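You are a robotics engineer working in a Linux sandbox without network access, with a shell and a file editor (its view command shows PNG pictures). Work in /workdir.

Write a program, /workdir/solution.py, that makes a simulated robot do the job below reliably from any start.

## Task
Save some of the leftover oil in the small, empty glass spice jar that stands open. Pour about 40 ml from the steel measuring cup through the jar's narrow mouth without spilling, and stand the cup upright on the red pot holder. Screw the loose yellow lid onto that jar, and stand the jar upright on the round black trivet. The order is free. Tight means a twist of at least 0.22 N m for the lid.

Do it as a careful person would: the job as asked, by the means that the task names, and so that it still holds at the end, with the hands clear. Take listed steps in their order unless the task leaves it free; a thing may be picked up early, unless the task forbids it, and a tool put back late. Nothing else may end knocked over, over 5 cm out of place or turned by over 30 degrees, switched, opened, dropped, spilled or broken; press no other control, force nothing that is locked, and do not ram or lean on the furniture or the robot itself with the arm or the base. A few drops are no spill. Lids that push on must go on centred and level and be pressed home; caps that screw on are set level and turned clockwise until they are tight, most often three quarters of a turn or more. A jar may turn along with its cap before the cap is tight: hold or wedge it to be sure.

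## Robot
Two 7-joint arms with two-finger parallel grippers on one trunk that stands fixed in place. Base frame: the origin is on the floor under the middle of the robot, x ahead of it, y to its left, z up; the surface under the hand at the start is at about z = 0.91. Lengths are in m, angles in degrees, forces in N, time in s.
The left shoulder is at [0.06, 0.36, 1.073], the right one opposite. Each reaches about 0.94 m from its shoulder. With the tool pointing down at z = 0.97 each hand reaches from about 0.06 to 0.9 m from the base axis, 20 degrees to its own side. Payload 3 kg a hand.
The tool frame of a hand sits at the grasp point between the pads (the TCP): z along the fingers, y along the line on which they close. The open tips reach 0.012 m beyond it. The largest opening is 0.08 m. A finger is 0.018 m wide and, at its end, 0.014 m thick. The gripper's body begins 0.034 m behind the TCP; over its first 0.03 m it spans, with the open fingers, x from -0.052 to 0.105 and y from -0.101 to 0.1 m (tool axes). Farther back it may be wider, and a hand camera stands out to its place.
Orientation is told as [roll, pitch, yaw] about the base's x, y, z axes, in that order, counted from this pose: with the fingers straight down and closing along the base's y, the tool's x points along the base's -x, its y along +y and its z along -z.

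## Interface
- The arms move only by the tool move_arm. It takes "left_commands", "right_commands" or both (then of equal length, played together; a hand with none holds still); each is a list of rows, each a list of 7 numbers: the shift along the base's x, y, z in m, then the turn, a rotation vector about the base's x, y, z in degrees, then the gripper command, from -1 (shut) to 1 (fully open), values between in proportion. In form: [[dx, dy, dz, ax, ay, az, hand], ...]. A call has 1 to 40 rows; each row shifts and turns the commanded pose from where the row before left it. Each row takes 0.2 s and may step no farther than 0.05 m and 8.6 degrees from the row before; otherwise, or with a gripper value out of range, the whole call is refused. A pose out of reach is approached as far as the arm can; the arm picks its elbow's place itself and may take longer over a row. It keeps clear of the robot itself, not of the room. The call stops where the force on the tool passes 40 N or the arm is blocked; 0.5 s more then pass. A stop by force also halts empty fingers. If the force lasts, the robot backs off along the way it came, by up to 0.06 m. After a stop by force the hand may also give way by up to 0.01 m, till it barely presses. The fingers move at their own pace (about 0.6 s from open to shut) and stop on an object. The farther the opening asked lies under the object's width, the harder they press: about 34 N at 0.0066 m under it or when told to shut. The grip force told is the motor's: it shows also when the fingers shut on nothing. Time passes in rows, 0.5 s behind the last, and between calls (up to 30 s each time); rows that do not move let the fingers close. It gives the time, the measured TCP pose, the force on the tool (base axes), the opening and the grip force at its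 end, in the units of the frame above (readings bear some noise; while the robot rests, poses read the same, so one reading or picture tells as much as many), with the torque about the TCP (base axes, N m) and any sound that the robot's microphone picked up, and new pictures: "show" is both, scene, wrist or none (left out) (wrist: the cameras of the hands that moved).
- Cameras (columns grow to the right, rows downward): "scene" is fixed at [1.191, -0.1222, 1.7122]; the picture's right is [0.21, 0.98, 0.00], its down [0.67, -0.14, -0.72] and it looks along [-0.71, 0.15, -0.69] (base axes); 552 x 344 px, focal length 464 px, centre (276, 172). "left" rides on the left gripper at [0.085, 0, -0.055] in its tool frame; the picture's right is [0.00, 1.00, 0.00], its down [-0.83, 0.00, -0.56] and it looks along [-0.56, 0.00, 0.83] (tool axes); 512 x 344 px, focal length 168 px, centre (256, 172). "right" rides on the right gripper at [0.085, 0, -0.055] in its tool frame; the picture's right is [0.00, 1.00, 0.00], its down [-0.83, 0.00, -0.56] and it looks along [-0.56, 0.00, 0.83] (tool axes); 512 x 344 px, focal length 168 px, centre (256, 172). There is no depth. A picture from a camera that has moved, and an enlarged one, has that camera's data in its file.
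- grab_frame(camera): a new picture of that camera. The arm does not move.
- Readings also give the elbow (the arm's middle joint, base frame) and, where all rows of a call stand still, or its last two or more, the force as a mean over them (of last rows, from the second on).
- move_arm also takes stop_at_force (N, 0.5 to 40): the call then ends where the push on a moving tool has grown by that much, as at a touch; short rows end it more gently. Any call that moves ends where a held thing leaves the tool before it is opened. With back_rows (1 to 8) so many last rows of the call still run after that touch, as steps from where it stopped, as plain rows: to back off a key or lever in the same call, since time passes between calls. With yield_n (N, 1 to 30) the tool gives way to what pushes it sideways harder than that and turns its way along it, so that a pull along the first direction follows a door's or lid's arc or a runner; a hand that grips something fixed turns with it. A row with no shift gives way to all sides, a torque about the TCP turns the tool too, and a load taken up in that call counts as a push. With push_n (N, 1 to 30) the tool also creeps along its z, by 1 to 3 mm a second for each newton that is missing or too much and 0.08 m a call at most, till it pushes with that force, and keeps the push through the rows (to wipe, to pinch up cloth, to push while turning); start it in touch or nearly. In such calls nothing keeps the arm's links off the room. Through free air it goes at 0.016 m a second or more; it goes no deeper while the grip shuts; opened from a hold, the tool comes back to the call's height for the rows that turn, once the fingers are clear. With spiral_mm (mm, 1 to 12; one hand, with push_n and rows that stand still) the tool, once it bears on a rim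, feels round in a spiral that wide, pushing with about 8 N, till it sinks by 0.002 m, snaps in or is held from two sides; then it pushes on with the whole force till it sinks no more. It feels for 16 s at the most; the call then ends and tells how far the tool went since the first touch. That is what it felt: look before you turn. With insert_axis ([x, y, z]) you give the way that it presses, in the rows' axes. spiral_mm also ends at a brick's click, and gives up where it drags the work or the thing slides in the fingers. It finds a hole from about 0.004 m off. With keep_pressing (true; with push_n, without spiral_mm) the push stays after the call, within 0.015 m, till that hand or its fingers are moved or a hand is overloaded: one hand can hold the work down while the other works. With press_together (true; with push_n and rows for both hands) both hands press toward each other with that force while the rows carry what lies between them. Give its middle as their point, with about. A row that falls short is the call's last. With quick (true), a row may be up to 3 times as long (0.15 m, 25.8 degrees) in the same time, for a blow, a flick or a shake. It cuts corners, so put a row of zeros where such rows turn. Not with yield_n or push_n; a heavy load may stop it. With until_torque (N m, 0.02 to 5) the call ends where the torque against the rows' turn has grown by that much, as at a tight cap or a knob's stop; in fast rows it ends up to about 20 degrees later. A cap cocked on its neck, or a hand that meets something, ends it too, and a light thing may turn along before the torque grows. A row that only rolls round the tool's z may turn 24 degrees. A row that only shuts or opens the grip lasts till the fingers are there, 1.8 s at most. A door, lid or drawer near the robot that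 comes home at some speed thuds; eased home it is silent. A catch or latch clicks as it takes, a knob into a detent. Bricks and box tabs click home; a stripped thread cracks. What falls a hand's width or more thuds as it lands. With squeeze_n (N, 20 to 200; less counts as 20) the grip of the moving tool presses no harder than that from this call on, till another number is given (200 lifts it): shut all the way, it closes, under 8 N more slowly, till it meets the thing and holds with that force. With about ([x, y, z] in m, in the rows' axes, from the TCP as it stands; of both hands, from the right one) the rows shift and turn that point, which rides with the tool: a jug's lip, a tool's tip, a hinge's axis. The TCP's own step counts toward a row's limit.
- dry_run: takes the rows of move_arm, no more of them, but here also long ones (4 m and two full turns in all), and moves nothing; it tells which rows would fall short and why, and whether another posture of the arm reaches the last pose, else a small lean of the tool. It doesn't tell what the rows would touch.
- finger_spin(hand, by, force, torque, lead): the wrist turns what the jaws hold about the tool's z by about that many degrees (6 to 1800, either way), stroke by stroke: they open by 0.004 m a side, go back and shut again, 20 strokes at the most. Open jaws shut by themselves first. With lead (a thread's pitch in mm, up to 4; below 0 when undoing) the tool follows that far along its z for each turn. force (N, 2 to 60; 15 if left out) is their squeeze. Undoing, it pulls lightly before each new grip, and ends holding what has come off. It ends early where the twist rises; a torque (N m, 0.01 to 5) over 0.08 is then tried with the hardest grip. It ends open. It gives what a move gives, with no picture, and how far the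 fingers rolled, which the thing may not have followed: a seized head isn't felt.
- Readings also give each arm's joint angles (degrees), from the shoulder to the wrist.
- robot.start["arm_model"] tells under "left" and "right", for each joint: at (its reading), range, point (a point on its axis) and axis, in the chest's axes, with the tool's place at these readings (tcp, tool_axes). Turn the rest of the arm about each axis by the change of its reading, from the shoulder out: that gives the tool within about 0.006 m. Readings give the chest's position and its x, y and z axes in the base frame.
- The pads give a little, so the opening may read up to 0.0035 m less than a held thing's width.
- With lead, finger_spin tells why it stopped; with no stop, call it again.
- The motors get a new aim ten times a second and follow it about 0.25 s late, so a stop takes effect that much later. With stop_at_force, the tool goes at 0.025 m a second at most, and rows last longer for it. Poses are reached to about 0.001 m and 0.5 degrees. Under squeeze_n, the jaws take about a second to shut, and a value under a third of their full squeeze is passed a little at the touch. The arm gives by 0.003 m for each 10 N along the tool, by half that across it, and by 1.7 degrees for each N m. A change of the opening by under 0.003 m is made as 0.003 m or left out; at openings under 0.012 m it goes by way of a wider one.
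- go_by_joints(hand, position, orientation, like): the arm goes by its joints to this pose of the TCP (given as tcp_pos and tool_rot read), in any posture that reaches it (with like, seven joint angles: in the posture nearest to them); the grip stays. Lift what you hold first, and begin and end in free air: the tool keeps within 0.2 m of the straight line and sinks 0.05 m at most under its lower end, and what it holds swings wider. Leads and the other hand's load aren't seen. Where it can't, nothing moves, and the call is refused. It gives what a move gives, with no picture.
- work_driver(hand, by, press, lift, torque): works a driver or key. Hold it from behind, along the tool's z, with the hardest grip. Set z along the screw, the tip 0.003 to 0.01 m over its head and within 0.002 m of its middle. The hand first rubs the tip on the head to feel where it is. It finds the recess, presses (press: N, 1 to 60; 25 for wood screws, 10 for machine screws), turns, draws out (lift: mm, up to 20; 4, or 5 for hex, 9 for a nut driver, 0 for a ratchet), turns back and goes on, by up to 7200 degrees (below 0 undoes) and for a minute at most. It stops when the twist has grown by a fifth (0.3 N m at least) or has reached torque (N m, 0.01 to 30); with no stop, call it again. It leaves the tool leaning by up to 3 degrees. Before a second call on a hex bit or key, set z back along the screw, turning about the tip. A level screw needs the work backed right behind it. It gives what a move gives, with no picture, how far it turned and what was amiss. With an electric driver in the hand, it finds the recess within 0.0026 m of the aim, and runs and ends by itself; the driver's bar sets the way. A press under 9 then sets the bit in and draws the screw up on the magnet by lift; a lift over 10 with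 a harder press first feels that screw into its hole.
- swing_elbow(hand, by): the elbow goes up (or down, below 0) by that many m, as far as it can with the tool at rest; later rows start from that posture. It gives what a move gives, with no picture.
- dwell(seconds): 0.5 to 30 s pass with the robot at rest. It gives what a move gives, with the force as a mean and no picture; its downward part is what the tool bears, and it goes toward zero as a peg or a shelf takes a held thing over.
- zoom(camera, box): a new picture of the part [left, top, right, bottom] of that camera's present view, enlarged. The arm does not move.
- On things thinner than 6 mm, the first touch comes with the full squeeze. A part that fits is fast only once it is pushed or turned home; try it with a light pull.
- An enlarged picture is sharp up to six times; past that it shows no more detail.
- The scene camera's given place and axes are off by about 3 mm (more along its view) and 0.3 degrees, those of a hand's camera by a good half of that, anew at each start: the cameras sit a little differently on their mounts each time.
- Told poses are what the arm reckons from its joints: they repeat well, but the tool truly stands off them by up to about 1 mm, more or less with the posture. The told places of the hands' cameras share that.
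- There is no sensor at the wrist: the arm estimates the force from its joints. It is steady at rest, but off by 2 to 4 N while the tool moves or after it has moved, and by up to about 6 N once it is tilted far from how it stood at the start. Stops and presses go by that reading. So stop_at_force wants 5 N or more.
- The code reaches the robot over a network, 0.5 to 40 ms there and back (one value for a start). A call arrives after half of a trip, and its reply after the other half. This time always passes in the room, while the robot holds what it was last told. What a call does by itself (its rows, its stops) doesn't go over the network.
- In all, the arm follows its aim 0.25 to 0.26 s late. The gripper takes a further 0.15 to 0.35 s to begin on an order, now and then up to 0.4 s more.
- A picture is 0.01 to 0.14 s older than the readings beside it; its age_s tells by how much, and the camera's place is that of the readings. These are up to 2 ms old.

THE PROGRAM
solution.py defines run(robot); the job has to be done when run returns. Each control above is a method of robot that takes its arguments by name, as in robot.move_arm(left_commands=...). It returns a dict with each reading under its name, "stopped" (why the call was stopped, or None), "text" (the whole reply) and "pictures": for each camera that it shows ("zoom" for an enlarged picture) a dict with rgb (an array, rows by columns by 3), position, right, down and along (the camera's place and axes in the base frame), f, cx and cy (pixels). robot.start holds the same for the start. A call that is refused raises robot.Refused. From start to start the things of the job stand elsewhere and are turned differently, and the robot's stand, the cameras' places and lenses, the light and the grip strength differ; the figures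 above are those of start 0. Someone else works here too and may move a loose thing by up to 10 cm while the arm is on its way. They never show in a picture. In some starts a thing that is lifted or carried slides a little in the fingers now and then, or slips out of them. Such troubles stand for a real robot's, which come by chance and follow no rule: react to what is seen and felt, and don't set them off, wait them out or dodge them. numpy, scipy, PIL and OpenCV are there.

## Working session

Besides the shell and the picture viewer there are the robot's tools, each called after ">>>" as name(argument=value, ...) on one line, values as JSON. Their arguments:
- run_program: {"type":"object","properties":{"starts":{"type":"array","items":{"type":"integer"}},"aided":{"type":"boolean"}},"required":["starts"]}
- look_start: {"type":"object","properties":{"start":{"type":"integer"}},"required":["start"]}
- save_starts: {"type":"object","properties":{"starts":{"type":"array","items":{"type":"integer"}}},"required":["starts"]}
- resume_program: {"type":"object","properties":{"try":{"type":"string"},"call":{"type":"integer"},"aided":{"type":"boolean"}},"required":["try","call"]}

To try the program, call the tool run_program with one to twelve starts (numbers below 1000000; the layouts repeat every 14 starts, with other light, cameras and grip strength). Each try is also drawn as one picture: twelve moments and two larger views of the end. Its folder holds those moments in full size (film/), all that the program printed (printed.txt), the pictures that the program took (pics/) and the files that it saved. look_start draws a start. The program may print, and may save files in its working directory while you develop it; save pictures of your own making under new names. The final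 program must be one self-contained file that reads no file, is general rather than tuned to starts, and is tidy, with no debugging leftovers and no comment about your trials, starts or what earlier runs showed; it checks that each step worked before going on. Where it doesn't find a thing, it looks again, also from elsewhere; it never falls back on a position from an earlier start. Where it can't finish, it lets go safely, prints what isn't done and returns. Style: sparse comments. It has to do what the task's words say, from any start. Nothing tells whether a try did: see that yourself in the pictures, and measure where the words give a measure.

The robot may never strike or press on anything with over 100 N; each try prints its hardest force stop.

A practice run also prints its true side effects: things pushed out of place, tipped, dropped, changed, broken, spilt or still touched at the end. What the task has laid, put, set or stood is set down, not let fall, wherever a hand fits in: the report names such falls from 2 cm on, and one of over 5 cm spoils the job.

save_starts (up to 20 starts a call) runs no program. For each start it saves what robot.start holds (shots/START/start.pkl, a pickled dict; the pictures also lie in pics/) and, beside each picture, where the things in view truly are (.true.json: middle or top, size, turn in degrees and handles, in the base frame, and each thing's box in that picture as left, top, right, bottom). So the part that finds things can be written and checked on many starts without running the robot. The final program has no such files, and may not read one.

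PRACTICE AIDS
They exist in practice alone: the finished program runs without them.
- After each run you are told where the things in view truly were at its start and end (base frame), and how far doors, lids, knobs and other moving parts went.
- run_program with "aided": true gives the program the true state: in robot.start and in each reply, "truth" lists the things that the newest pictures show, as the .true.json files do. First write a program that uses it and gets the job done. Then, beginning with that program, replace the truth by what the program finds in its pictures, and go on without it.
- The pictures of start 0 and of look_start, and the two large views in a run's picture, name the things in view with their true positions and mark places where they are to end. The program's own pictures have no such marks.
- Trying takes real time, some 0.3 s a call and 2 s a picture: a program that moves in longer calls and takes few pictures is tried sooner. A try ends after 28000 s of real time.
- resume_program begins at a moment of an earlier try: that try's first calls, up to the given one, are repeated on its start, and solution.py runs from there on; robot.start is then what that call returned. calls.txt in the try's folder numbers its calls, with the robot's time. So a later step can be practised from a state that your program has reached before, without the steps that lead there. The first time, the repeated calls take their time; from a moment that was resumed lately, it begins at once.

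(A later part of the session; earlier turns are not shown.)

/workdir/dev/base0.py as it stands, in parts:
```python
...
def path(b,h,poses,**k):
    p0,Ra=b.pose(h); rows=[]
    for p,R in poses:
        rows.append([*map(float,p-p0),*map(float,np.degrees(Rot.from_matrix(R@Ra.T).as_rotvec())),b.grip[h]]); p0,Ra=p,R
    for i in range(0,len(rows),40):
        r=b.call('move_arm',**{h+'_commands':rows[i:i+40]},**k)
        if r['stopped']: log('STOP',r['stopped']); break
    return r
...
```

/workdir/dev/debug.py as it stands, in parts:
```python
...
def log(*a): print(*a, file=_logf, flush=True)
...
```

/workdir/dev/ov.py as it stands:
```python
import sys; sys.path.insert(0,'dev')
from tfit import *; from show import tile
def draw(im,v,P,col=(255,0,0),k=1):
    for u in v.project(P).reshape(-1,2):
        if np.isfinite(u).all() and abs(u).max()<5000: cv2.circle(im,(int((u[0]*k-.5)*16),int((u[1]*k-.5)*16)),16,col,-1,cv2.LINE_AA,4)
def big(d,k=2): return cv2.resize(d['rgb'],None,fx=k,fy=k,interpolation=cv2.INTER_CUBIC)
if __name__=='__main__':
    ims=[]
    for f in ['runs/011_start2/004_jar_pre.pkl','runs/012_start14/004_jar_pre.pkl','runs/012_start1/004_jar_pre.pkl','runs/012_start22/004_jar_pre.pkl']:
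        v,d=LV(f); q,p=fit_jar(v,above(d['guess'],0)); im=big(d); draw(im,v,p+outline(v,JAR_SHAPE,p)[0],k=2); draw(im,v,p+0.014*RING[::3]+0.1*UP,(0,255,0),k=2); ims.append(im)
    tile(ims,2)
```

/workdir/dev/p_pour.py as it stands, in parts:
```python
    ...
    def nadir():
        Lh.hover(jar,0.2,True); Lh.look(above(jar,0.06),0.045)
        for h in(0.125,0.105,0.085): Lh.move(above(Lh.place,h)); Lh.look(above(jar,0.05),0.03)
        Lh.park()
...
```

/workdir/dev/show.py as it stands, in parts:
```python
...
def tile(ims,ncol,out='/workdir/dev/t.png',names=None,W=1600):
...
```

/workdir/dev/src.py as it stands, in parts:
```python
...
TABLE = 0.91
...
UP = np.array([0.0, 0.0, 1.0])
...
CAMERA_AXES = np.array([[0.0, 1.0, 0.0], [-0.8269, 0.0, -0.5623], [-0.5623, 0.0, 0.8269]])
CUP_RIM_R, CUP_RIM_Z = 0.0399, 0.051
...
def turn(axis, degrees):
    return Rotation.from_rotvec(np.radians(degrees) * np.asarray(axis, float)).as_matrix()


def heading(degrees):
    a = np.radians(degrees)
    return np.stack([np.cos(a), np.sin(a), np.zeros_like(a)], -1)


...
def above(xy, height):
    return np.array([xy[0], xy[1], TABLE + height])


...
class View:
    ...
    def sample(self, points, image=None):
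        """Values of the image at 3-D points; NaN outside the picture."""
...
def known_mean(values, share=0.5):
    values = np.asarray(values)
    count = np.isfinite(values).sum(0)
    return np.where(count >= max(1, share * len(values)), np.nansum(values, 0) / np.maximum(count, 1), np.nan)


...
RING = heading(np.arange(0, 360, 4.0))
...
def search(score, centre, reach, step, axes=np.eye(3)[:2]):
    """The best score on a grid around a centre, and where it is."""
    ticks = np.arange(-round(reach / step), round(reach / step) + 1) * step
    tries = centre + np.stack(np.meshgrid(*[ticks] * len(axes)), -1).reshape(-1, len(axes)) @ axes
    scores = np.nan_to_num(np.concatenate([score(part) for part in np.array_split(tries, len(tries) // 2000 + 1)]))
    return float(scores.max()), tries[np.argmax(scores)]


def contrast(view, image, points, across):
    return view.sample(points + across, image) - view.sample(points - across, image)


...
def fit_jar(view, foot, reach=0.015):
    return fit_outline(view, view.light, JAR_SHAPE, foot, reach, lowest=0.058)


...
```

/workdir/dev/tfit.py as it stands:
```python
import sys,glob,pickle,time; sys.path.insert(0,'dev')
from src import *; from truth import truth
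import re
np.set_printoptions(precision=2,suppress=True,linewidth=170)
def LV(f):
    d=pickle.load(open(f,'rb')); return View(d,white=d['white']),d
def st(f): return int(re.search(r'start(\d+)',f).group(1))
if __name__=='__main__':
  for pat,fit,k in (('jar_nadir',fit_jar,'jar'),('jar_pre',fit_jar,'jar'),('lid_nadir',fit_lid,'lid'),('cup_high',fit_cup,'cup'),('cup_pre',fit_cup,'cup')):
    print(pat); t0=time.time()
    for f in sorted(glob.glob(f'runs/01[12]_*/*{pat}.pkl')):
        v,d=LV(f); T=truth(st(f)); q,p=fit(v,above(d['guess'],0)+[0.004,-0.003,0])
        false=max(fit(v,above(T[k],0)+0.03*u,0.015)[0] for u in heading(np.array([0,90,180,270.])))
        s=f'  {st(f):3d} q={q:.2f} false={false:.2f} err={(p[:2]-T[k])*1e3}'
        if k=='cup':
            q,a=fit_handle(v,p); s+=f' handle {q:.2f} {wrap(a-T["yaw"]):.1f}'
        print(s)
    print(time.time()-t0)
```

View /workdir/dev/t2.png

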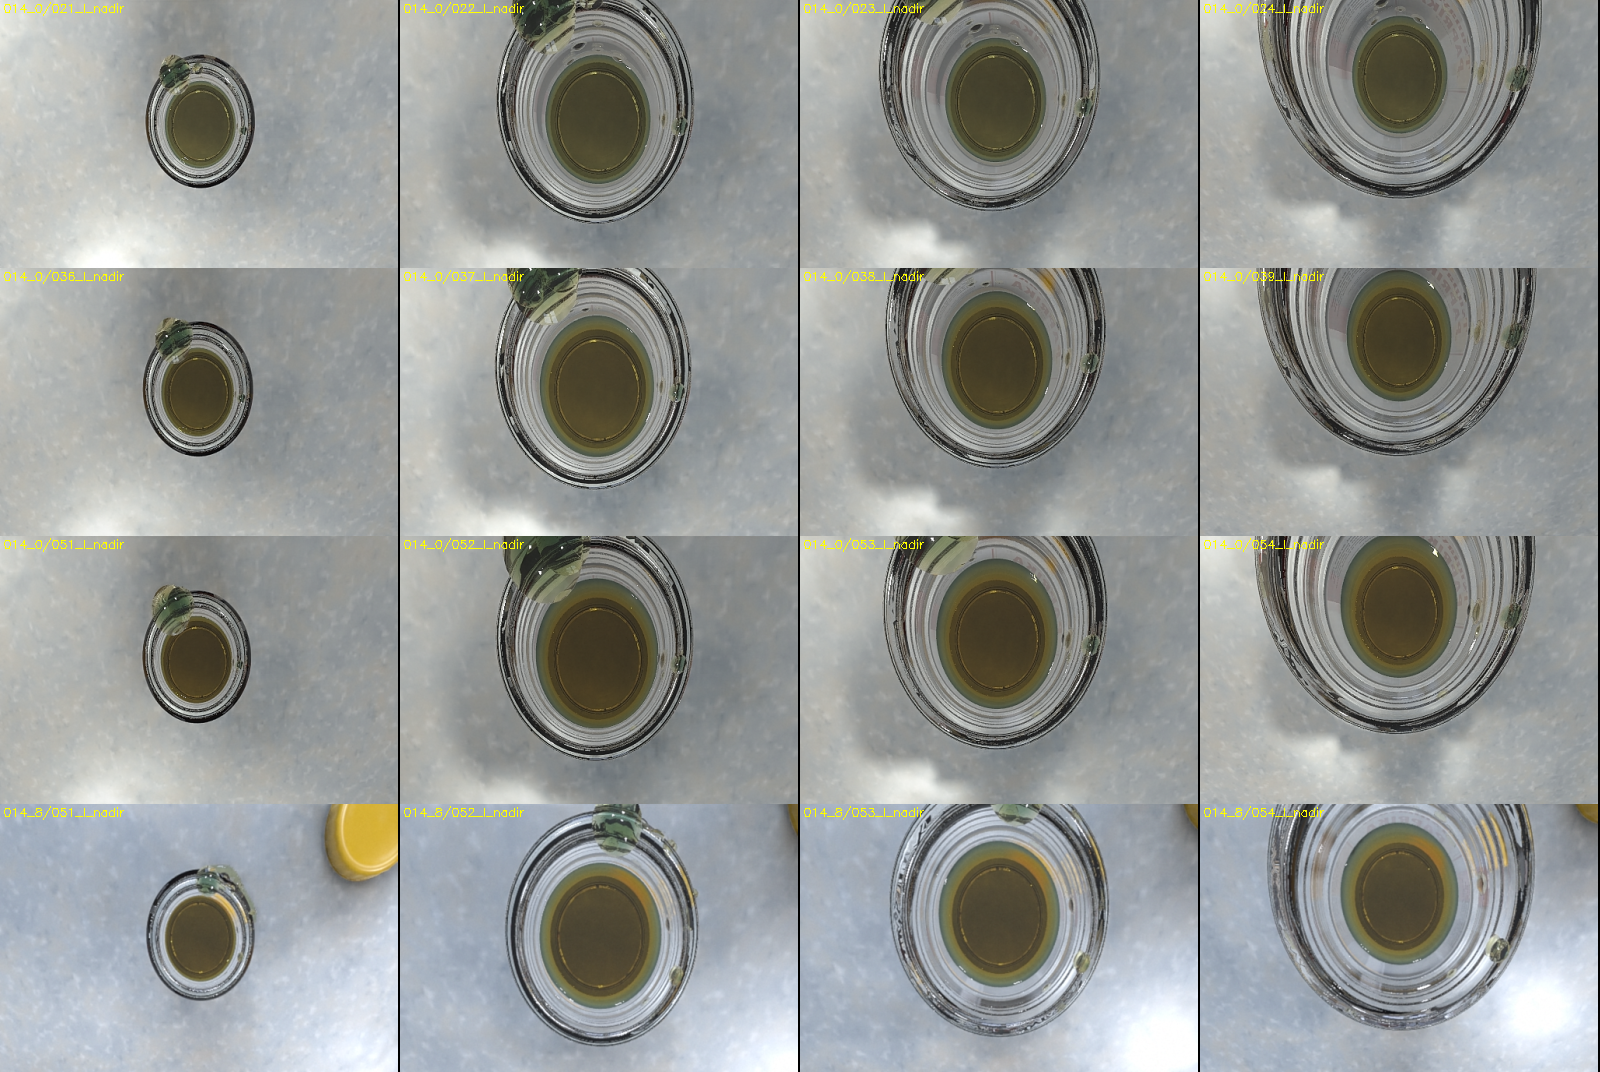

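View /workdir/dev/t.png

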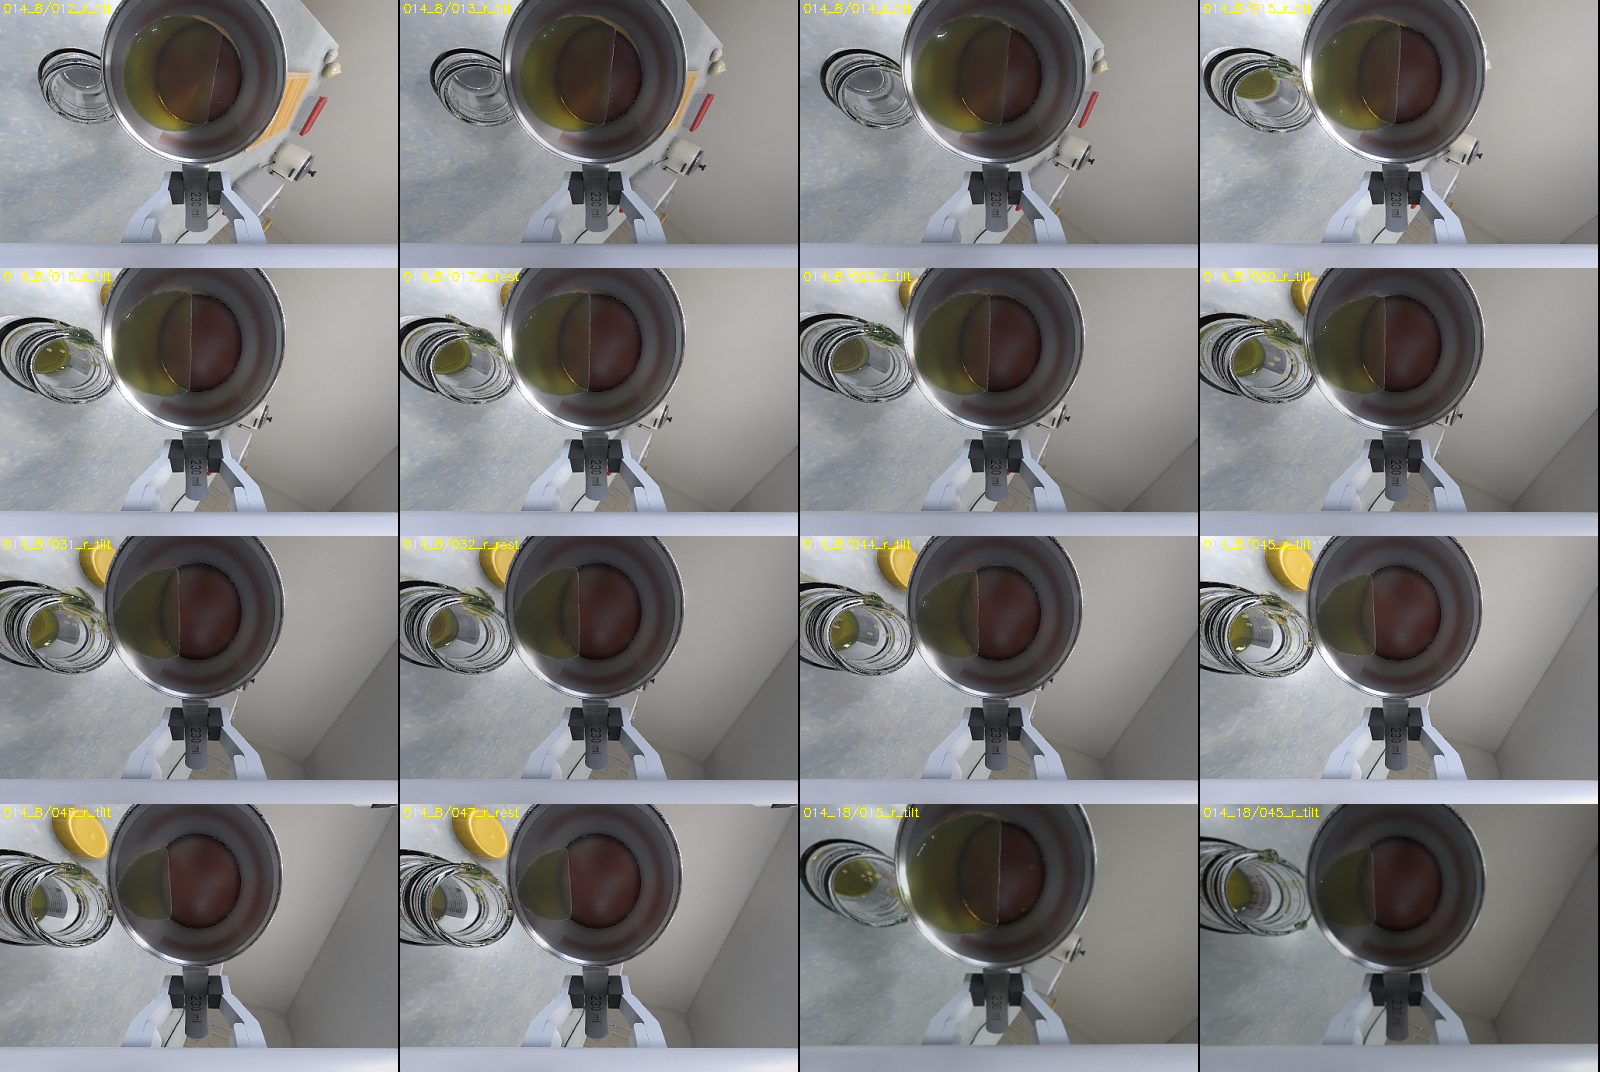

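```bash
cd /workdir; grep -E "look right (shut|run|rest)" runs/014_start*/log.txt | cut -c1-150; cat > dev/r.py <<'EOF'
import sys; sys.path.insert(0,'dev')
from ov import *
from PIL import Image
def toolview(v,d):
    v.position=d['mount']; v.axes=CAMERA_AXES; return v
if __name__=='__main__':
  ims=[]
  for f in ['runs/014_start0/006_r_shut.pkl','runs/014_start0/008_r_run.pkl','runs/014_start0/013_r_tilt.pkl','runs/014_start8/006_r_shut.pkl','runs/014_start8/008_r_run.pkl','runs/014_start8/013_r_tilt.pkl','runs/014_start18/006_r_shut.pkl','runs/014_start18/013_r_tilt.pkl']:
    v,d=LV(f); toolview(v,d)
    th=np.arange(40,320,0.18); r=np.arange(.045,.032,-.0001)
    im=np.uint8(np.clip(np.nan_to_num(v.sample(np.array([.065,0,-.002])+r[:,None,None]*heading(th)))*150,0,255)).copy()
    im[50,::8]=(255,0,0); cv2.putText(im,f[9:-4],(2,10),0,.35,(255,255,0)); ims.append(im)
  Image.fromarray(np.vstack(ims)).save('dev/t.png')
EOF
python3 dev/r.py
```

```text
runs/014_start0/log.txt:[006] t=34 look right shut at [ 0.4703 -0.0309  0.9588] yaw -79 {'cup': [0.466, -0.008, 0.936, -79.0, 0], 'jar': [0.683, 0.045
runs/014_start0/log.txt:[007] t=35 look right run at [ 0.4704 -0.0309  0.9685] yaw -79 {'cup': [0.466, -0.008, 0.946, -79.0, 0], 'jar': [0.683, 0.045,
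runs/014_start0/log.txt:[008] t=57 look right run at [ 0.6511 -0.0255  1.0741] yaw 213 {'cup': [0.671, -0.013, 1.05, -147.0, 1], 'jar': [0.683, 0.045,
runs/014_start0/log.txt:[017] t=97 look right rest at [ 0.6421 -0.0123  1.0552] yaw 213 {'cup': [0.672, -0.016, 1.042, -148.0, 56], 'jar': [0.683, 0.0
runs/014_start0/log.txt:[025] t=139 look right run at [ 0.6515 -0.0259  1.0746] yaw 213 {'cup': [0.67, -0.013, 1.051, -147.0, 2], 'jar': [0.683, 0.045
runs/014_start0/log.txt:[032] t=172 look right rest at [ 0.6403 -0.0085  1.0561] yaw 213 {'cup': [0.671, -0.014, 1.046, -149.0, 64], 'jar': [0.683, 0.
runs/014_start0/log.txt:[040] t=216 look right run at [ 0.651  -0.0256  1.0742] yaw 213 {'cup': [0.67, -0.013, 1.05, -147.0, 2], 'jar': [0.683, 0.045,
runs/014_start0/log.txt:[047] t=252 look right rest at [ 0.6369 -0.0037  1.0566] yaw 213 {'cup': [0.668, -0.011, 1.05, -149.0, 73], 'jar': [0.683, 0.0
runs/014_start18/log.txt:[006] t=30 look right shut at [0.4589 0.0275 0.9587] yaw 46 {'cup': [0.443, 0.011, 0.936, 45.0, 0], 'jar': [0.57, 0.062, 0.96
runs/014_start18/log.txt:[007] t=32 look right run at [0.4587 0.0276 0.9686] yaw 46 {'cup': [0.443, 0.011, 0.946, 45.0, 0], 'jar': [0.57, 0.062, 0.96,
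runs/014_start18/log.txt:[008] t=39 look right run at [0.6282 0.1143 1.0736] yaw 10 {'cup': [0.607, 0.11, 1.05, 9.0, 2], 'jar': [0.57, 0.062, 0.96, 16
runs/014_start18/log.txt:[017] t=79 look right rest at [0.6307 0.0983 1.0558] yaw 10 {'cup': [0.606, 0.114, 1.042, 8.0, 56], 'jar': [0.57, 0.062, 0.96
runs/014_start18/log.txt:[025] t=126 look right run at [0.6275 0.114  1.0738] yaw 9 {'cup': [0.606, 0.111, 1.05, 9.0, 3], 'jar': [0.57, 0.062, 0.96, 1
runs/014_start18/log.txt:[032] t=158 look right rest at [0.6309 0.0938 1.0558] yaw 10 {'cup': [0.606, 0.111, 1.045, 7.0, 65], 'jar': [0.57, 0.062, 0.9
runs/014_start18/log.txt:[040] t=206 look right run at [0.6279 0.1144 1.0738] yaw 9 {'cup': [0.612, 0.112, 1.049, 9.0, 6], 'jar': [0.57, 0.062, 0.96, 
runs/014_start18/log.txt:[047] t=242 look right rest at [0.6327 0.0881 1.0566] yaw 10 {'cup': [0.613, 0.108, 1.05, 4.0, 74], 'jar': [0.57, 0.062, 0.96
runs/014_start8/log.txt:[006] t=30 look right shut at [ 0.511  -0.1307  0.9589] yaw 2 {'cup': [0.487, -0.132, 0.936, 3.0, 0], 'jar': [0.564, 0.04, 0.9
runs/014_start8/log.txt:[007] t=32 look right run at [ 0.5109 -0.1309  0.9685] yaw 2 {'cup': [0.488, -0.132, 0.944, 2.0, 2], 'jar': [0.564, 0.04, 0.96
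runs/014_start8/log.txt:[008] t=40 look right run at [0.6202 0.092  1.0743] yaw 8 {'cup': [0.599, 0.089, 1.049, 8.0, 4], 'jar': [0.564, 0.04, 0.96, -9
runs/014_start8/log.txt:[017] t=80 look right rest at [0.6226 0.0754 1.057 ] yaw 8 {'cup': [0.598, 0.093, 1.043, 5.0, 56], 'jar': [0.564, 0.04, 0.96, 
runs/014_start8/log.txt:[025] t=126 look right run at [0.6215 0.0912 1.0741] yaw 9 {'cup': [0.6, 0.088, 1.048, 9.0, 5], 'jar': [0.564, 0.04, 0.96, -96
runs/014_start8/log.txt:[032] t=158 look right rest at [0.6243 0.0709 1.057 ] yaw 9 {'cup': [0.6, 0.091, 1.045, 3.0, 64], 'jar': [0.564, 0.04, 0.96, -
runs/014_start8/log.txt:[040] t=206 look right run at [0.621  0.0918 1.0739] yaw 9 {'cup': [0.6, 0.089, 1.047, 9.0, 7], 'jar': [0.564, 0.04, 0.96, -96
runs/014_start8/log.txt:[047] t=241 look right rest at [0.6252 0.0653 1.0559] yaw 9 {'cup': [0.601, 0.087, 1.048, 2.0, 73], 'jar': [0.564, 0.04, 0.96,
```

View /workdir/dev/t.png

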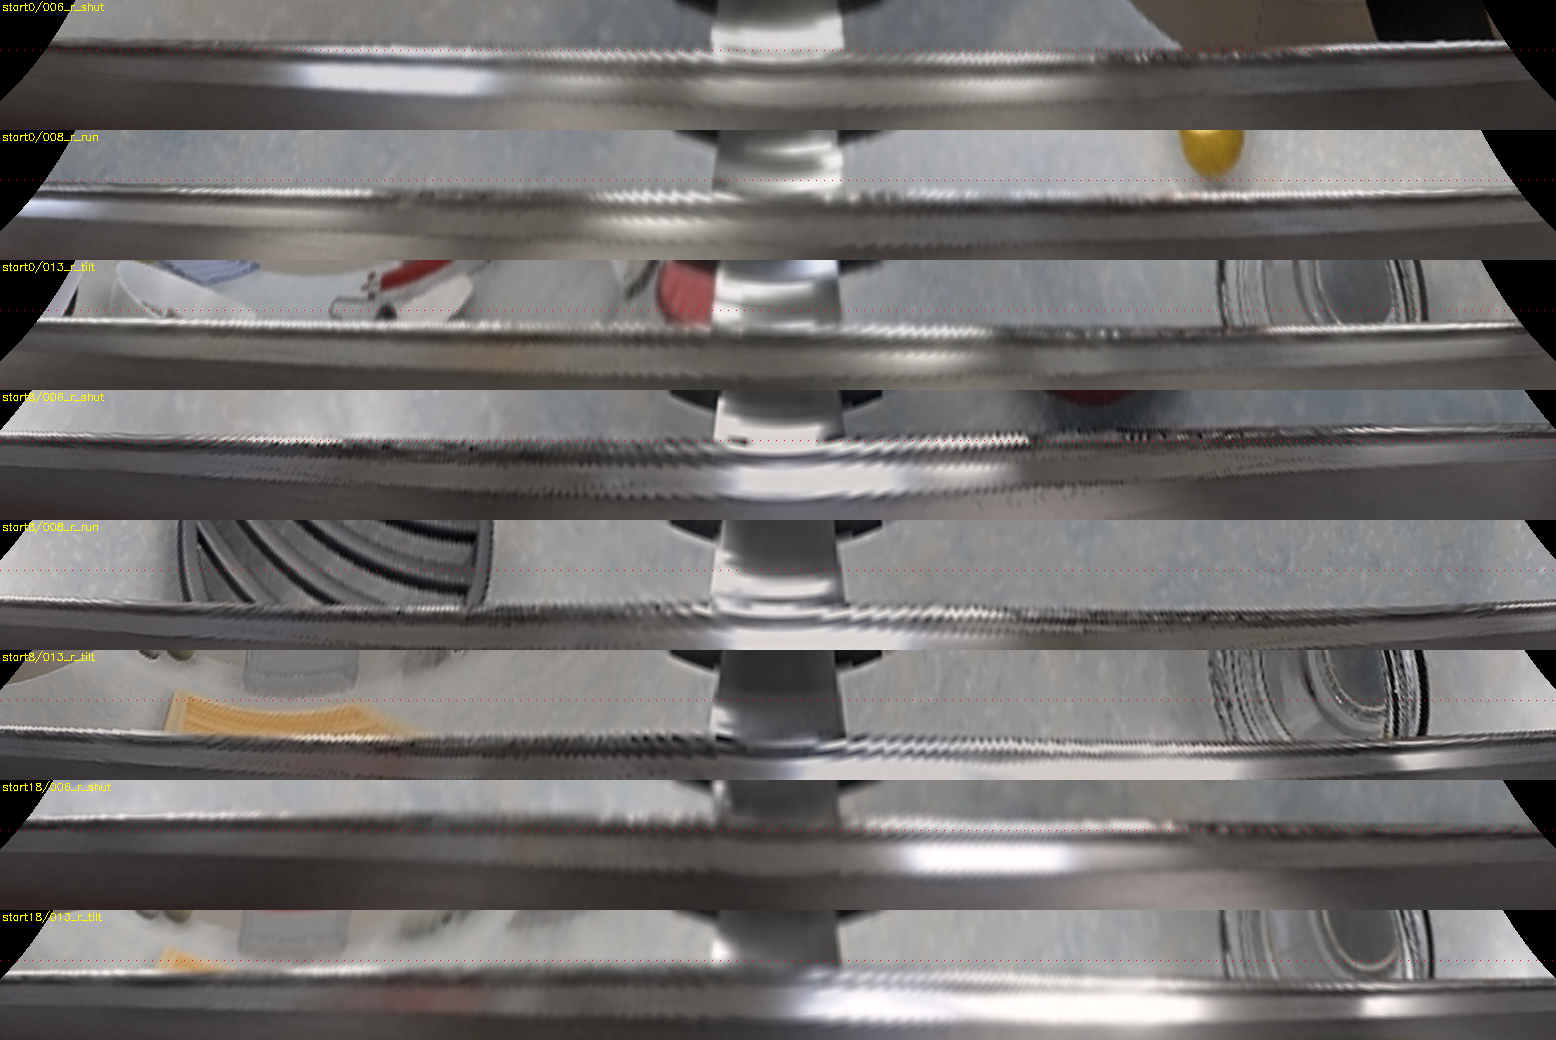

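```bash
cd /workdir; cat > dev/tjar.py <<'EOF'
import sys; sys.path.insert(0,'dev')
from ov import *
def disc(v,foot):
    blue=np.log(v.rgb[...,2]+.05); H=v.position[2]-TABLE
    def score(t,w):
        c=np.c_[t[:,:2],np.full(len(t),TABLE)]+t[:,2:]*UP
        return known_mean(np.tanh(contrast(v,blue,c[:,None]+0.019*RING,w*RING).T/0.5),0.4)
    t=np.array([*foot[:2],0.035]); A=np.diag([.25,.25,1.])
    sc=[search(lambda t:score(t,4e-4),np.array([*foot[:2],L]),0.0025,0.00025,np.eye(3)[:2]) for L in np.arange(0.004,0.065,0.001)]
    q,t=max(sc,key=lambda s:s[0])
    q,t=search(lambda t:score(t,2.5e-4),t,0.0012,0.00015,A)
    return q,t,H
if __name__=='__main__':
  for s in (0,8,18):
    fs=sorted(glob.glob(f'runs/014_start{s}/*nadir.pkl'))
    for k in range(3):
        v,d=LV(fs[4*k]); q,foot=fit_jar(v,above(d['point'],0)); out=[]
        for f in fs[4*k+1:4*k+4]:
            v,d=LV(f); q,t,H=disc(v,foot); out.append((q,H,t[2],(H-t[2])/0.019))
        o=np.array(out); r,L=np.polyfit(o[:,3],o[:,1],1)
        print(s,k,'q',o[:,0],'H',o[:,1]*1e3,'L(19)',o[:,2]*1e3,'r_in',round(r*1e3,2),'L',round(L*1e3,1))
EOF
python3 dev/tjar.py
```

```text
0 0 q [0.78 0.75 0.82] H [179.36 159.86 139.29] L(19) [11.3  12.15 58.15] r_in 8.04 L 103.5
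0 1 q [0.83 0.81 0.8 ] H [179.49 159.94 138.92] L(19) [25.3  26.3  28.15] r_in 17.75 L 35.3
0 2 q [0.78 0.85 0.85] H [180.85 159.93 139.23] L(19) [34.25 37.1  37.85] r_in 17.47 L 46.3
8 0 q [0.63 0.62 0.61] H [178.5  160.25 138.97] L(19) [11.9  13.45 15.15] r_in 17.56 L 24.6
8 1 q [0.63 0.66 0.69] H [179.24 159.24 138.36] L(19) [25.   26.45 27.45] r_in 17.93 L 33.8
8 2 q [0.77 0.72 0.74] H [179.49 158.52 139.55] L(19) [33.   35.85 37.15] r_in 17.2 L 47.1
18 0 q [0.76 0.74 0.73] H [181.45 161.24 140.52] L(19) [12.4  13.45 14.7 ] r_in 17.99 L 21.4
18 1 q [0.75 0.75 0.71] H [181.53 160.97 141.35] L(19) [27.45 28.7  29.6 ] r_in 18.03 L 35.3
18 2 q [0.7  0.73 0.78] H [180.78 161.   140.77] L(19) [33.55 38.45 39.55] r_in 16.49 L 53.5
```

```bash
cd /workdir; cat > dev/tcup.py <<'EOF'
import sys; sys.path.insert(0,'dev')
from ov import *
from scipy.optimize import minimize
def TV(f):
    v,d=LV(f); v.position=d['mount']; v.axes=CAMERA_AXES; d['up']=d['frame'][2]; return v,d
ARC=heading(np.r_[35:165:1.5,195:325:1.5])
def pose(p):  # x,y,z (mm), pitch, roll  ; cup frame: z down into the cup
    R=turn([0,1,0],-p[3])@turn([1,0,0],p[4]); return R@(np.array([65+p[0],p[1],-2+p[2]])*1e-3),R
def rim_score(v,light,p,w=3e-4):
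    c,R=pose(p); U=ARC@R.T
    return float(known_mean(np.tanh((abs(contrast(v,light,c+CUP_RIM_R*U,w*U)))[:,None]/0.3))[0])
def fit_rim(v,pitch=None):
    light=v.light
    best=max(((rim_score(v,light,p,5e-4),p) for p in ([x,y,0,t,0] for x in np.arange(-3,4,.5) for y in (-.5,0,.5) for t in np.arange(-1,9,.5))))[1]
    r=minimize(lambda p:-rim_score(v,light,[*p,0]),best[:4],method='Nelder-Mead',options=dict(initial_simplex=np.vstack([best[:4],best[:4]+np.diag([.5,.3,.5,.7])]),xatol=.02,fatol=1e-4))
    return -r.fun,np.r_[r.x,0]
if __name__=='__main__':
    ims=[]
    for f in ['runs/014_start0/006_r_shut.pkl','runs/014_start0/013_r_tilt.pkl','runs/014_start0/047_r_rest.pkl','runs/014_start8/006_r_shut.pkl','runs/014_start8/013_r_tilt.pkl','runs/014_start8/047_r_rest.pkl']:
        v,d=TV(f); q,p=fit_rim(v); print(f,q,p); c,R=pose(p)
        im=big(d,3); draw(im,v,c+CUP_RIM_R*RING@R.T,k=3); draw(im,v,c+(0.036*RING+0.050*UP)@R.T,(0,255,0),k=3); ims.append(im[:750,250:1300])
    tile(ims,3,W=1800)
EOF
python3 dev/tcup.py
```

```text
runs/014_start0/006_r_shut.pkl 0.7922518861060049 [ 1.22  0.63  0.17 -0.37  0.  ]
runs/014_start0/013_r_tilt.pkl 0.9297256961945565 [ 1.21  0.32 -0.09  2.38  0.  ]
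runs/014_start0/047_r_rest.pkl 0.9066280241935484 [1.02 0.05 0.11 2.56 0.  ]
runs/014_start8/006_r_shut.pkl 0.8533321518495859 [ 1.04  0.09 -0.11  0.49  0.  ]
runs/014_start8/013_r_tilt.pkl 0.9009308212104885 [0.6  0.23 0.27 5.22 0.  ]
runs/014_start8/047_r_rest.pkl 0.8694253680349766 [1.02 0.02 0.07 7.39 0.  ]
```

View /workdir/dev/t.png

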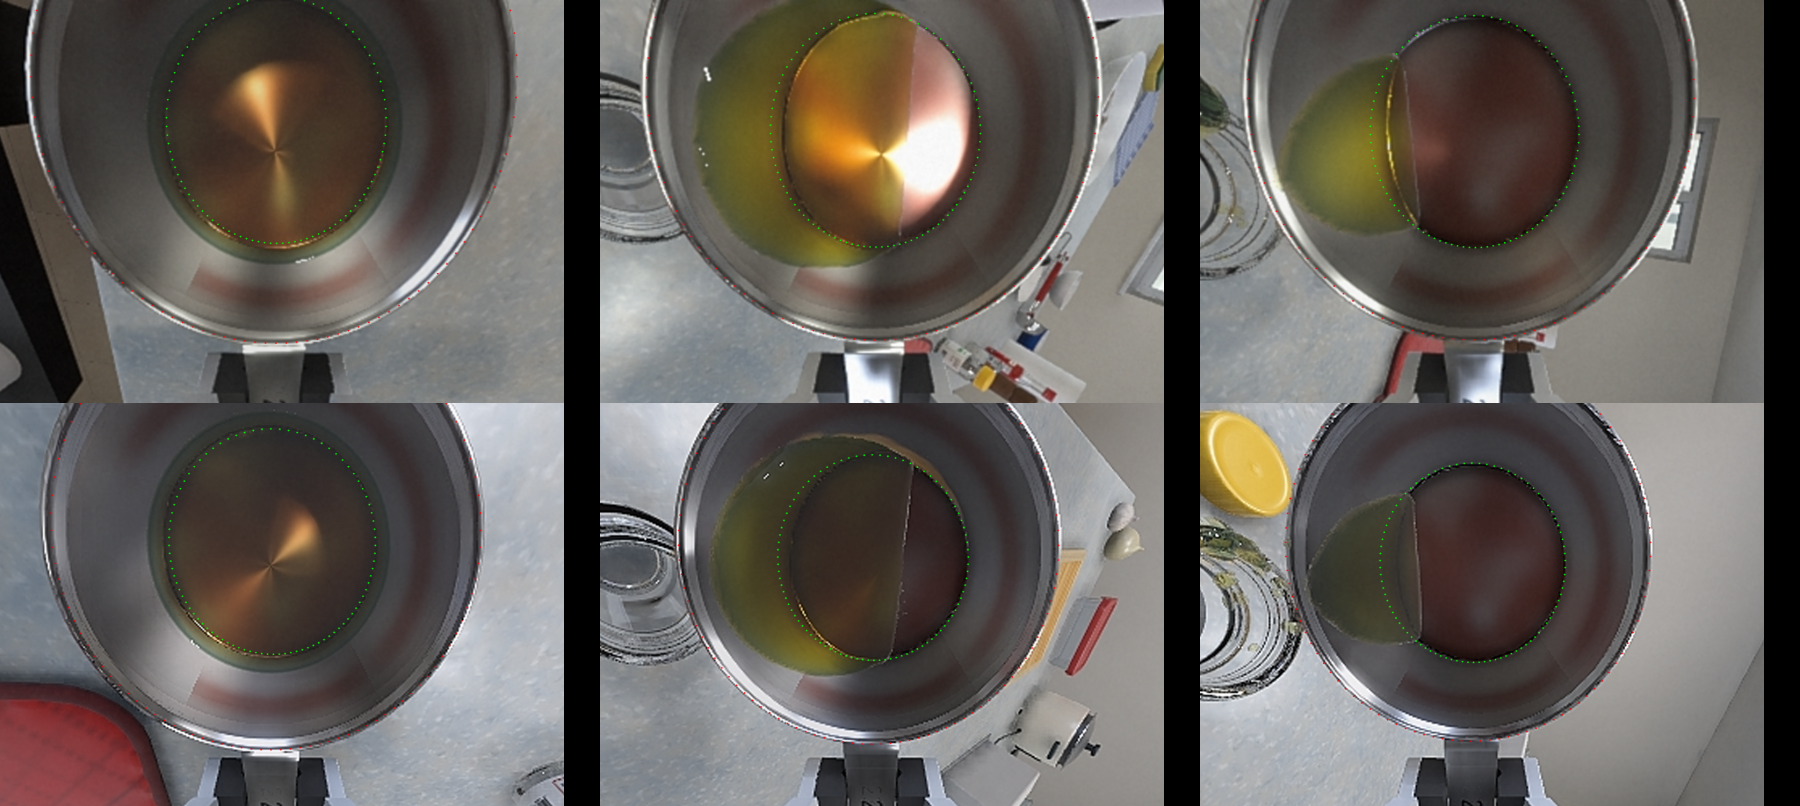

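```bash
cd /workdir; cat > dev/toil.py <<'EOF'
import sys; sys.path.insert(0,'dev')
from tcup import *
import functools
D=0.050
def wall(z,R0,R1): return R1+(R0-R1)*z/D
def volume(n,h,R0,R1):  # oil where n.p < h ; n = up in cup frame
    z=(np.arange(100)+.5)*D/100; r=wall(z,R0,R1); s=np.hypot(n[0],n[1])+1e-9
    u=np.clip((h-n[2]*z)/s/r,-1,1)
    return (r*r*(np.pi-np.arccos(u)+u*np.sqrt(1-u*u))).sum()*D/100*1e6
def shore(n,h,R0,R1):
    k=(R0-R1)/D; a=RING@n; z=(h-R1*a)/(n[2]+k*a); ok=(z>0.001)&(z<D-0.002)
    W=wall(z,R0,R1)[:,None]*RING+z[:,None]*UP; 
    t=n-(RING@n)[:,None]*RING; t/=np.linalg.norm(t,axis=1,keepdims=True)
    s=np.hypot(n[0],n[1]); e=np.array([n[0],n[1],0])/s; b=(h-n[2]*D)/s; w=np.sqrt(max((R0-.002)**2-b*b,0))
    F=b*e+np.arange(-w,w,0.0025)[:,None]*np.cross(UP,e)+D*UP
    return W[ok],t[ok],F,np.tile(e,(len(F),1))
def fit_oil(v,d,p,R0=.036,R1=.038,part=2):
    c,R=pose(p); n=R.T@d['up']; r,g,b=np.moveaxis(v.rgb,2,0); oily=np.log((g+.03)/(b+.03))
    def score(h,w):
        W,t,F,e=shore(n,h,R0,R1); P,T=[(W,t),(F,e),(np.r_[W,F],np.r_[t,e])][part]
        if len(P)<5: return 0
        return np.nansum(np.tanh(-contrast(v,oily,c+P@R.T,w*T@R.T)/0.3))/len(P)
    hs=np.arange(-0.06,-0.015,0.0005); h=hs[np.argmax([score(h,1.2e-3) for h in hs])]
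    hs=h+np.arange(-.002,.002,.0001); sc=[score(h,1.2e-3) for h in hs]; h=hs[np.argmax(sc)]
    return max(sc),h,volume(n,h,R0,R1),n
if __name__=='__main__':
  for s in (0,8,18):
    print('start',s)
    for f in sorted(glob.glob(f'runs/014_start{s}/*_r_[tr][iue][lns]*.pkl')):
        v,d=TV(f); q,p=fit_rim(v); o=[fit_oil(v,d,p,part=k) for k in(0,1,2)]; n=o[0][3]
        lip=-0.0385*np.hypot(n[0],n[1])
        print(f[-14:-4],f'tilt {np.degrees(np.arccos(-n[2])):5.1f} rim {q:.2f}',p[:4],' V wall/floor/both',np.array([x[2] for x in o]),'q',np.array([x[0] for x in o]),f'head {(o[2][1]-lip)*1e3:.1f}')
EOF
python3 dev/toil.py | cut -c1-150 > dev/o.txt; sed -n '1,36p' dev/o.txt; sed -n '37,200p' dev/o.txt | cut -c1-22,57-150 | awk 'NR%2==0'
```

```text
start 0
/007_r_run tilt   0.3 rim 0.77 [ 1.3   0.65  0.21 -0.37]  V wall/floor/both [57.95  0.   57.95] q [0.15 0.   0.15] head -35.7
/008_r_run tilt   1.5 rim 0.90 [0.85 0.1  0.2  1.64]  V wall/floor/both [58.28  1.   58.28] q [0.15 0.16 0.15] head -34.9
009_r_tilt tilt  15.0 rim 0.93 [1.08 0.19 0.02 2.02]  V wall/floor/both [42.39 35.96 42.39] q [0.13 0.25 0.13] head -28.4
010_r_tilt tilt  24.9 rim 0.95 [ 1.37  0.24 -0.38  2.49]  V wall/floor/both [51.94  0.02  0.02] q [0.49 0.94 0.94] head -43.3
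011_r_tilt tilt  31.8 rim 0.92 [1.06 0.26 0.04 2.25]  V wall/floor/both [50.79 39.1  51.59] q [0.57 0.35 0.49] head -12.5
012_r_tilt tilt  37.9 rim 0.93 [ 1.51  0.3  -0.71  2.9 ]  V wall/floor/both [51.8 51.8 51.8] q [0.56 0.55 0.56] head -7.8
013_r_tilt tilt  41.7 rim 0.93 [ 1.21  0.32 -0.09  2.38]  V wall/floor/both [50.42  0.04 51.57] q [0.53 0.79 0.58] head -5.0
014_r_tilt tilt  46.6 rim 0.93 [ 1.23  0.26 -0.14  2.48]  V wall/floor/both [51.66 51.66 51.66] q [0.52 0.7  0.59] head -1.5
015_r_tilt tilt  50.8 rim 0.88 [1.01 0.21 0.47 1.94]  V wall/floor/both [43.25 44.33 44.69] q [0.53 0.71 0.6 ] head -0.6
016_r_tilt tilt  55.6 rim 0.93 [ 1.45  0.16 -0.46  2.8 ]  V wall/floor/both [33.1  34.69 33.41] q [0.63 0.69 0.64] head -0.8
017_r_rest tilt  55.6 rim 0.92 [0.87 0.1  0.67 1.85]  V wall/floor/both [32.8  32.18 32.49] q [0.66 0.77 0.7 ] head -1.1
018_r_tilt tilt  52.0 rim 0.88 [ 1.45  0.16 -0.48  2.77]  V wall/floor/both [32.09 31.49 32.09] q [0.64 0.72 0.67] head -3.5
019_r_tilt tilt  46.0 rim 0.94 [1.15 0.14 0.01 2.38]  V wall/floor/both [32.4  33.01 32.7 ] q [0.75 0.77 0.76] head -7.4
020_r_tilt tilt   2.2 rim 0.92 [ 0.89 -0.03  0.23  2.25]  V wall/floor/both [33.17  1.52 33.17] q [0.14 0.11 0.14] head -40.4
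/025_r_run tilt   2.3 rim 0.92 [ 1.02  0.   -0.03  2.53]  V wall/floor/both [36.87  1.6  36.87] q [0.14 0.12 0.14] head -39.4
026_r_tilt tilt  30.5 rim 0.94 [0.88 0.08 0.06 2.53]  V wall/floor/both [31.15 32.11 31.79] q [0.64 0.62 0.63] head -19.0
027_r_tilt tilt  42.5 rim 0.92 [ 1.24  0.13 -0.14  2.66]  V wall/floor/both [32.66 34.83 33.27] q [0.72 0.75 0.71] head -9.7
028_r_tilt tilt  53.2 rim 0.92 [1.05 0.17 0.3  2.18]  V wall/floor/both [32.12 33.04 32.73] q [0.7  0.69 0.68] head -2.6
029_r_tilt tilt  56.5 rim 0.94 [1.12 0.15 0.12 2.38]  V wall/floor/both [30.87 30.87 30.87] q [0.67 0.75 0.7 ] head -1.1
030_r_tilt tilt  60.5 rim 0.93 [1.08 0.12 0.1  2.45]  V wall/floor/both [26.08 26.08 26.08] q [0.67 0.76 0.71] head -0.3
031_r_tilt tilt  64.5 rim 0.92 [1.04 0.14 0.2  2.34]  V wall/floor/both [20.13 20.64 20.38] q [0.66 0.71 0.68] head -0.0
032_r_rest tilt  64.5 rim 0.92 [1.08 0.13 0.11 2.42]  V wall/floor/both [19.11 19.36 19.11] q [0.67 0.76 0.71] head -0.5
033_r_tilt tilt  60.3 rim 0.93 [1.12 0.09 0.08 2.42]  V wall/floor/both [18.93 18.93 18.93] q [0.71 0.75 0.72] head -3.1
034_r_tilt tilt  54.0 rim 0.93 [ 1.17  0.03 -0.03  2.55]  V wall/floor/both [18.66 20.27 19.11] q [0.73 0.69 0.69] head -7.2
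035_r_tilt tilt   2.7 rim 0.93 [ 1.01 -0.06 -0.03  2.61]  V wall/floor/both [2.52 1.77 9.59] q [0.12 0.12 0.12] head -45.8
/040_r_run tilt   2.7 rim 0.92 [ 0.91 -0.15  0.16  2.47]  V wall/floor/both [ 2.78  1.75 21.51] q [0.12 0.12 0.11] head -42.9
041_r_tilt tilt  30.0 rim 0.94 [0.86 0.02 0.11 2.5 ]  V wall/floor/both [24.76 24.76 24.76] q [0.22 0.17 0.2 ] head -21.6
042_r_tilt tilt  42.3 rim 0.93 [0.99 0.04 0.14 2.54]  V wall/floor/both [18.76 19.44 19.22] q [0.66 0.75 0.7 ] head -15.1
043_r_tilt tilt  60.8 rim 0.93 [1.09 0.09 0.03 2.59]  V wall/floor/both [18.82 19.3  19.06] q [0.75 0.77 0.76] head -2.8
044_r_tilt tilt  64.7 rim 0.92 [1.07 0.1  0.06 2.56]  V wall/floor/both [17.51 17.74 17.74] q [0.65 0.74 0.69] head -1.0
045_r_tilt tilt  68.6 rim 0.91 [1.1  0.06 0.03 2.59]  V wall/floor/both [14.69 14.69 14.69] q [0.6  0.65 0.62] head -0.0
046_r_tilt tilt  72.7 rim 0.91 [0.97 0.06 0.2  2.47]  V wall/floor/both [ 9.29 10.26  9.67] q [0.63 0.71 0.64] head -0.1
047_r_rest tilt  72.7 rim 0.91 [1.02 0.05 0.11 2.56]  V wall/floor/both [ 9.48 10.26  9.48] q [0.62 0.69 0.63] head -0.2
048_r_tilt tilt  69.1 rim 0.91 [1.03 0.02 0.11 2.53]  V wall/floor/both [10.22 10.59 10.03] q [0.61 0.67 0.63] head -2.0
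049_r_tilt tilt  62.9 rim 0.93 [ 1.18 -0.   -0.05  2.62]  V wall/floor/both [ 9.84 10.52 10.01] q [0.67 0.78 0.72] head -5.9
start 8
/008_r_run tilt   5.6   V wall/floor/both [46.68 10.66 46.68] q [0.14 0.05 0.14] head -34.7
010_r_tilt tilt  25.3   V wall/floor/both [50.37  0.03  0.03] q [0.53 0.51 0.51] head -43.0
012_r_tilt tilt  38.3 wall/floor/both [50.71  0.05 50.71] q [0.48 0.43 0.42] head -7.8
014_r_tilt tilt  46.4 wall/floor/both [51.06 53.   52.22] q [0.54 0.37 0.47] head -1.5
016_r_tilt tilt  55.9 wall/floor/both [32.88  0.34 32.88] q [0.5  0.35 0.42] head -0.8
018_r_tilt tilt  52.3 wall/floor/both [33.71  0.11 31.87] q [0.51 0.37 0.39] head -3.4
020_r_tilt tilt   5.7   V wall/floor/both [33.27 11.8  33.27] q [0.13 0.04 0.13] head -37.9
026_r_tilt tilt  30.2 wall/floor/both [27.29 31.94 31.3 ] q [0.41 0.42 0.38] head -19.3
028_r_tilt tilt  53.1 wall/floor/both [31.35  0.31 31.05] q [0.52 0.37 0.44] head -3.2
030_r_tilt tilt  60.3   V wall/floor/both [26.01  0.59 26.01] q [0.46 0.37 0.4 ] head -0.5
032_r_rest tilt  64.1 wall/floor/both [19.43  0.63 19.43] q [0.45 0.38 0.39] head -0.7
034_r_tilt tilt  54.1   V wall/floor/both [18.11  0.12 18.56] q [0.54 0.4  0.47] head -7.3
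/040_r_run tilt   7.2   V wall/floor/both [12.69 17.38 17.38] q [0.07 0.15 0.07] head -40.6
042_r_tilt tilt  42.3 wall/floor/both [16.58  0.04 18.31] q [0.47 0.52 0.35] head -15.5
044_r_tilt tilt  65.0   V wall/floor/both [17.53  0.84 17.77] q [0.38 0.33 0.32] head -0.8
046_r_tilt tilt  73.1   V wall/floor/both [8.68 0.4  8.86] q [0.46 0.27 0.25] head -0.4
048_r_tilt tilt  69.3   V wall/floor/both [9.59 0.4  9.41] q [0.38 0.29 0.33] head -2.3
050_r_tilt tilt   8.1   V wall/floor/both [2.81 7.32 7.32] q [0.19 0.26 0.19] head -42.8
/007_r_run tilt   0.6   V wall/floor/both [55.78  0.18  0.18] q [0.12 0.22 0.22] head -49.6
009_r_tilt tilt  14.8   V wall/floor/both [ 0.33 35.69 60.29] q [0.18 0.13 0.12] head -24.5
011_r_tilt tilt  31.8 wall/floor/both [54.03  0.04 51.18] q [0.45 0.36 0.39] head -12.6
013_r_tilt tilt  41.9   V wall/floor/both [52.57 51.79 51.79] q [0.46 0.36 0.42] head -4.8
015_r_tilt tilt  51.2   V wall/floor/both [41.88  0.37 41.88] q [0.47 0.41 0.39] head -1.1
017_r_rest tilt  55.7   V wall/floor/both [33.02  0.34 32.71] q [0.53 0.41 0.45] head -1.0
019_r_tilt tilt  46.0   V wall/floor/both [31.2   0.05 31.8 ] q [0.58 0.39 0.48] head -7.7
/025_r_run tilt   2.9   V wall/floor/both [25.2   6.29 25.2 ] q [0.1  0.06 0.1 ] head -41.9
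027_r_tilt tilt  42.0   V wall/floor/both [30.01  0.07 32.09] q [0.49 0.45 0.42] head -10.5
029_r_tilt tilt  56.8   V wall/floor/both [30.7   0.52 31.31] q [0.49 0.4  0.39] head -0.8
031_r_tilt tilt  64.2   V wall/floor/both [20.15  0.53 20.15] q [0.44 0.35 0.39] head -0.4
033_r_tilt tilt  60.4   V wall/floor/both [17.7   0.57 18.16] q [0.46 0.41 0.38] head -3.4
035_r_tilt tilt   2.7   V wall/floor/both [15.33  5.91 15.33] q [0.06 0.05 0.06] head -44.4
041_r_tilt tilt  30.8   V wall/floor/both [27.63  0.03  0.03] q [0.14 0.33 0.33] head -40.4
043_r_tilt tilt  61.3   V wall/floor/both [18.75  0.3  18.51] q [0.42 0.41 0.37] head -2.7
045_r_tilt tilt  69.1   V wall/floor/both [13.5   0.38 13.5 ] q [0.32 0.37 0.31] head -0.3
047_r_rest tilt  73.2   V wall/floor/both [8.97 0.23 9.16] q [0.27 0.35 0.26] head -0.1
049_r_tilt tilt  63.2   V wall/floor/both [8.56 0.21 9.03] q [0.34 0.44 0.36] head -6.3
```

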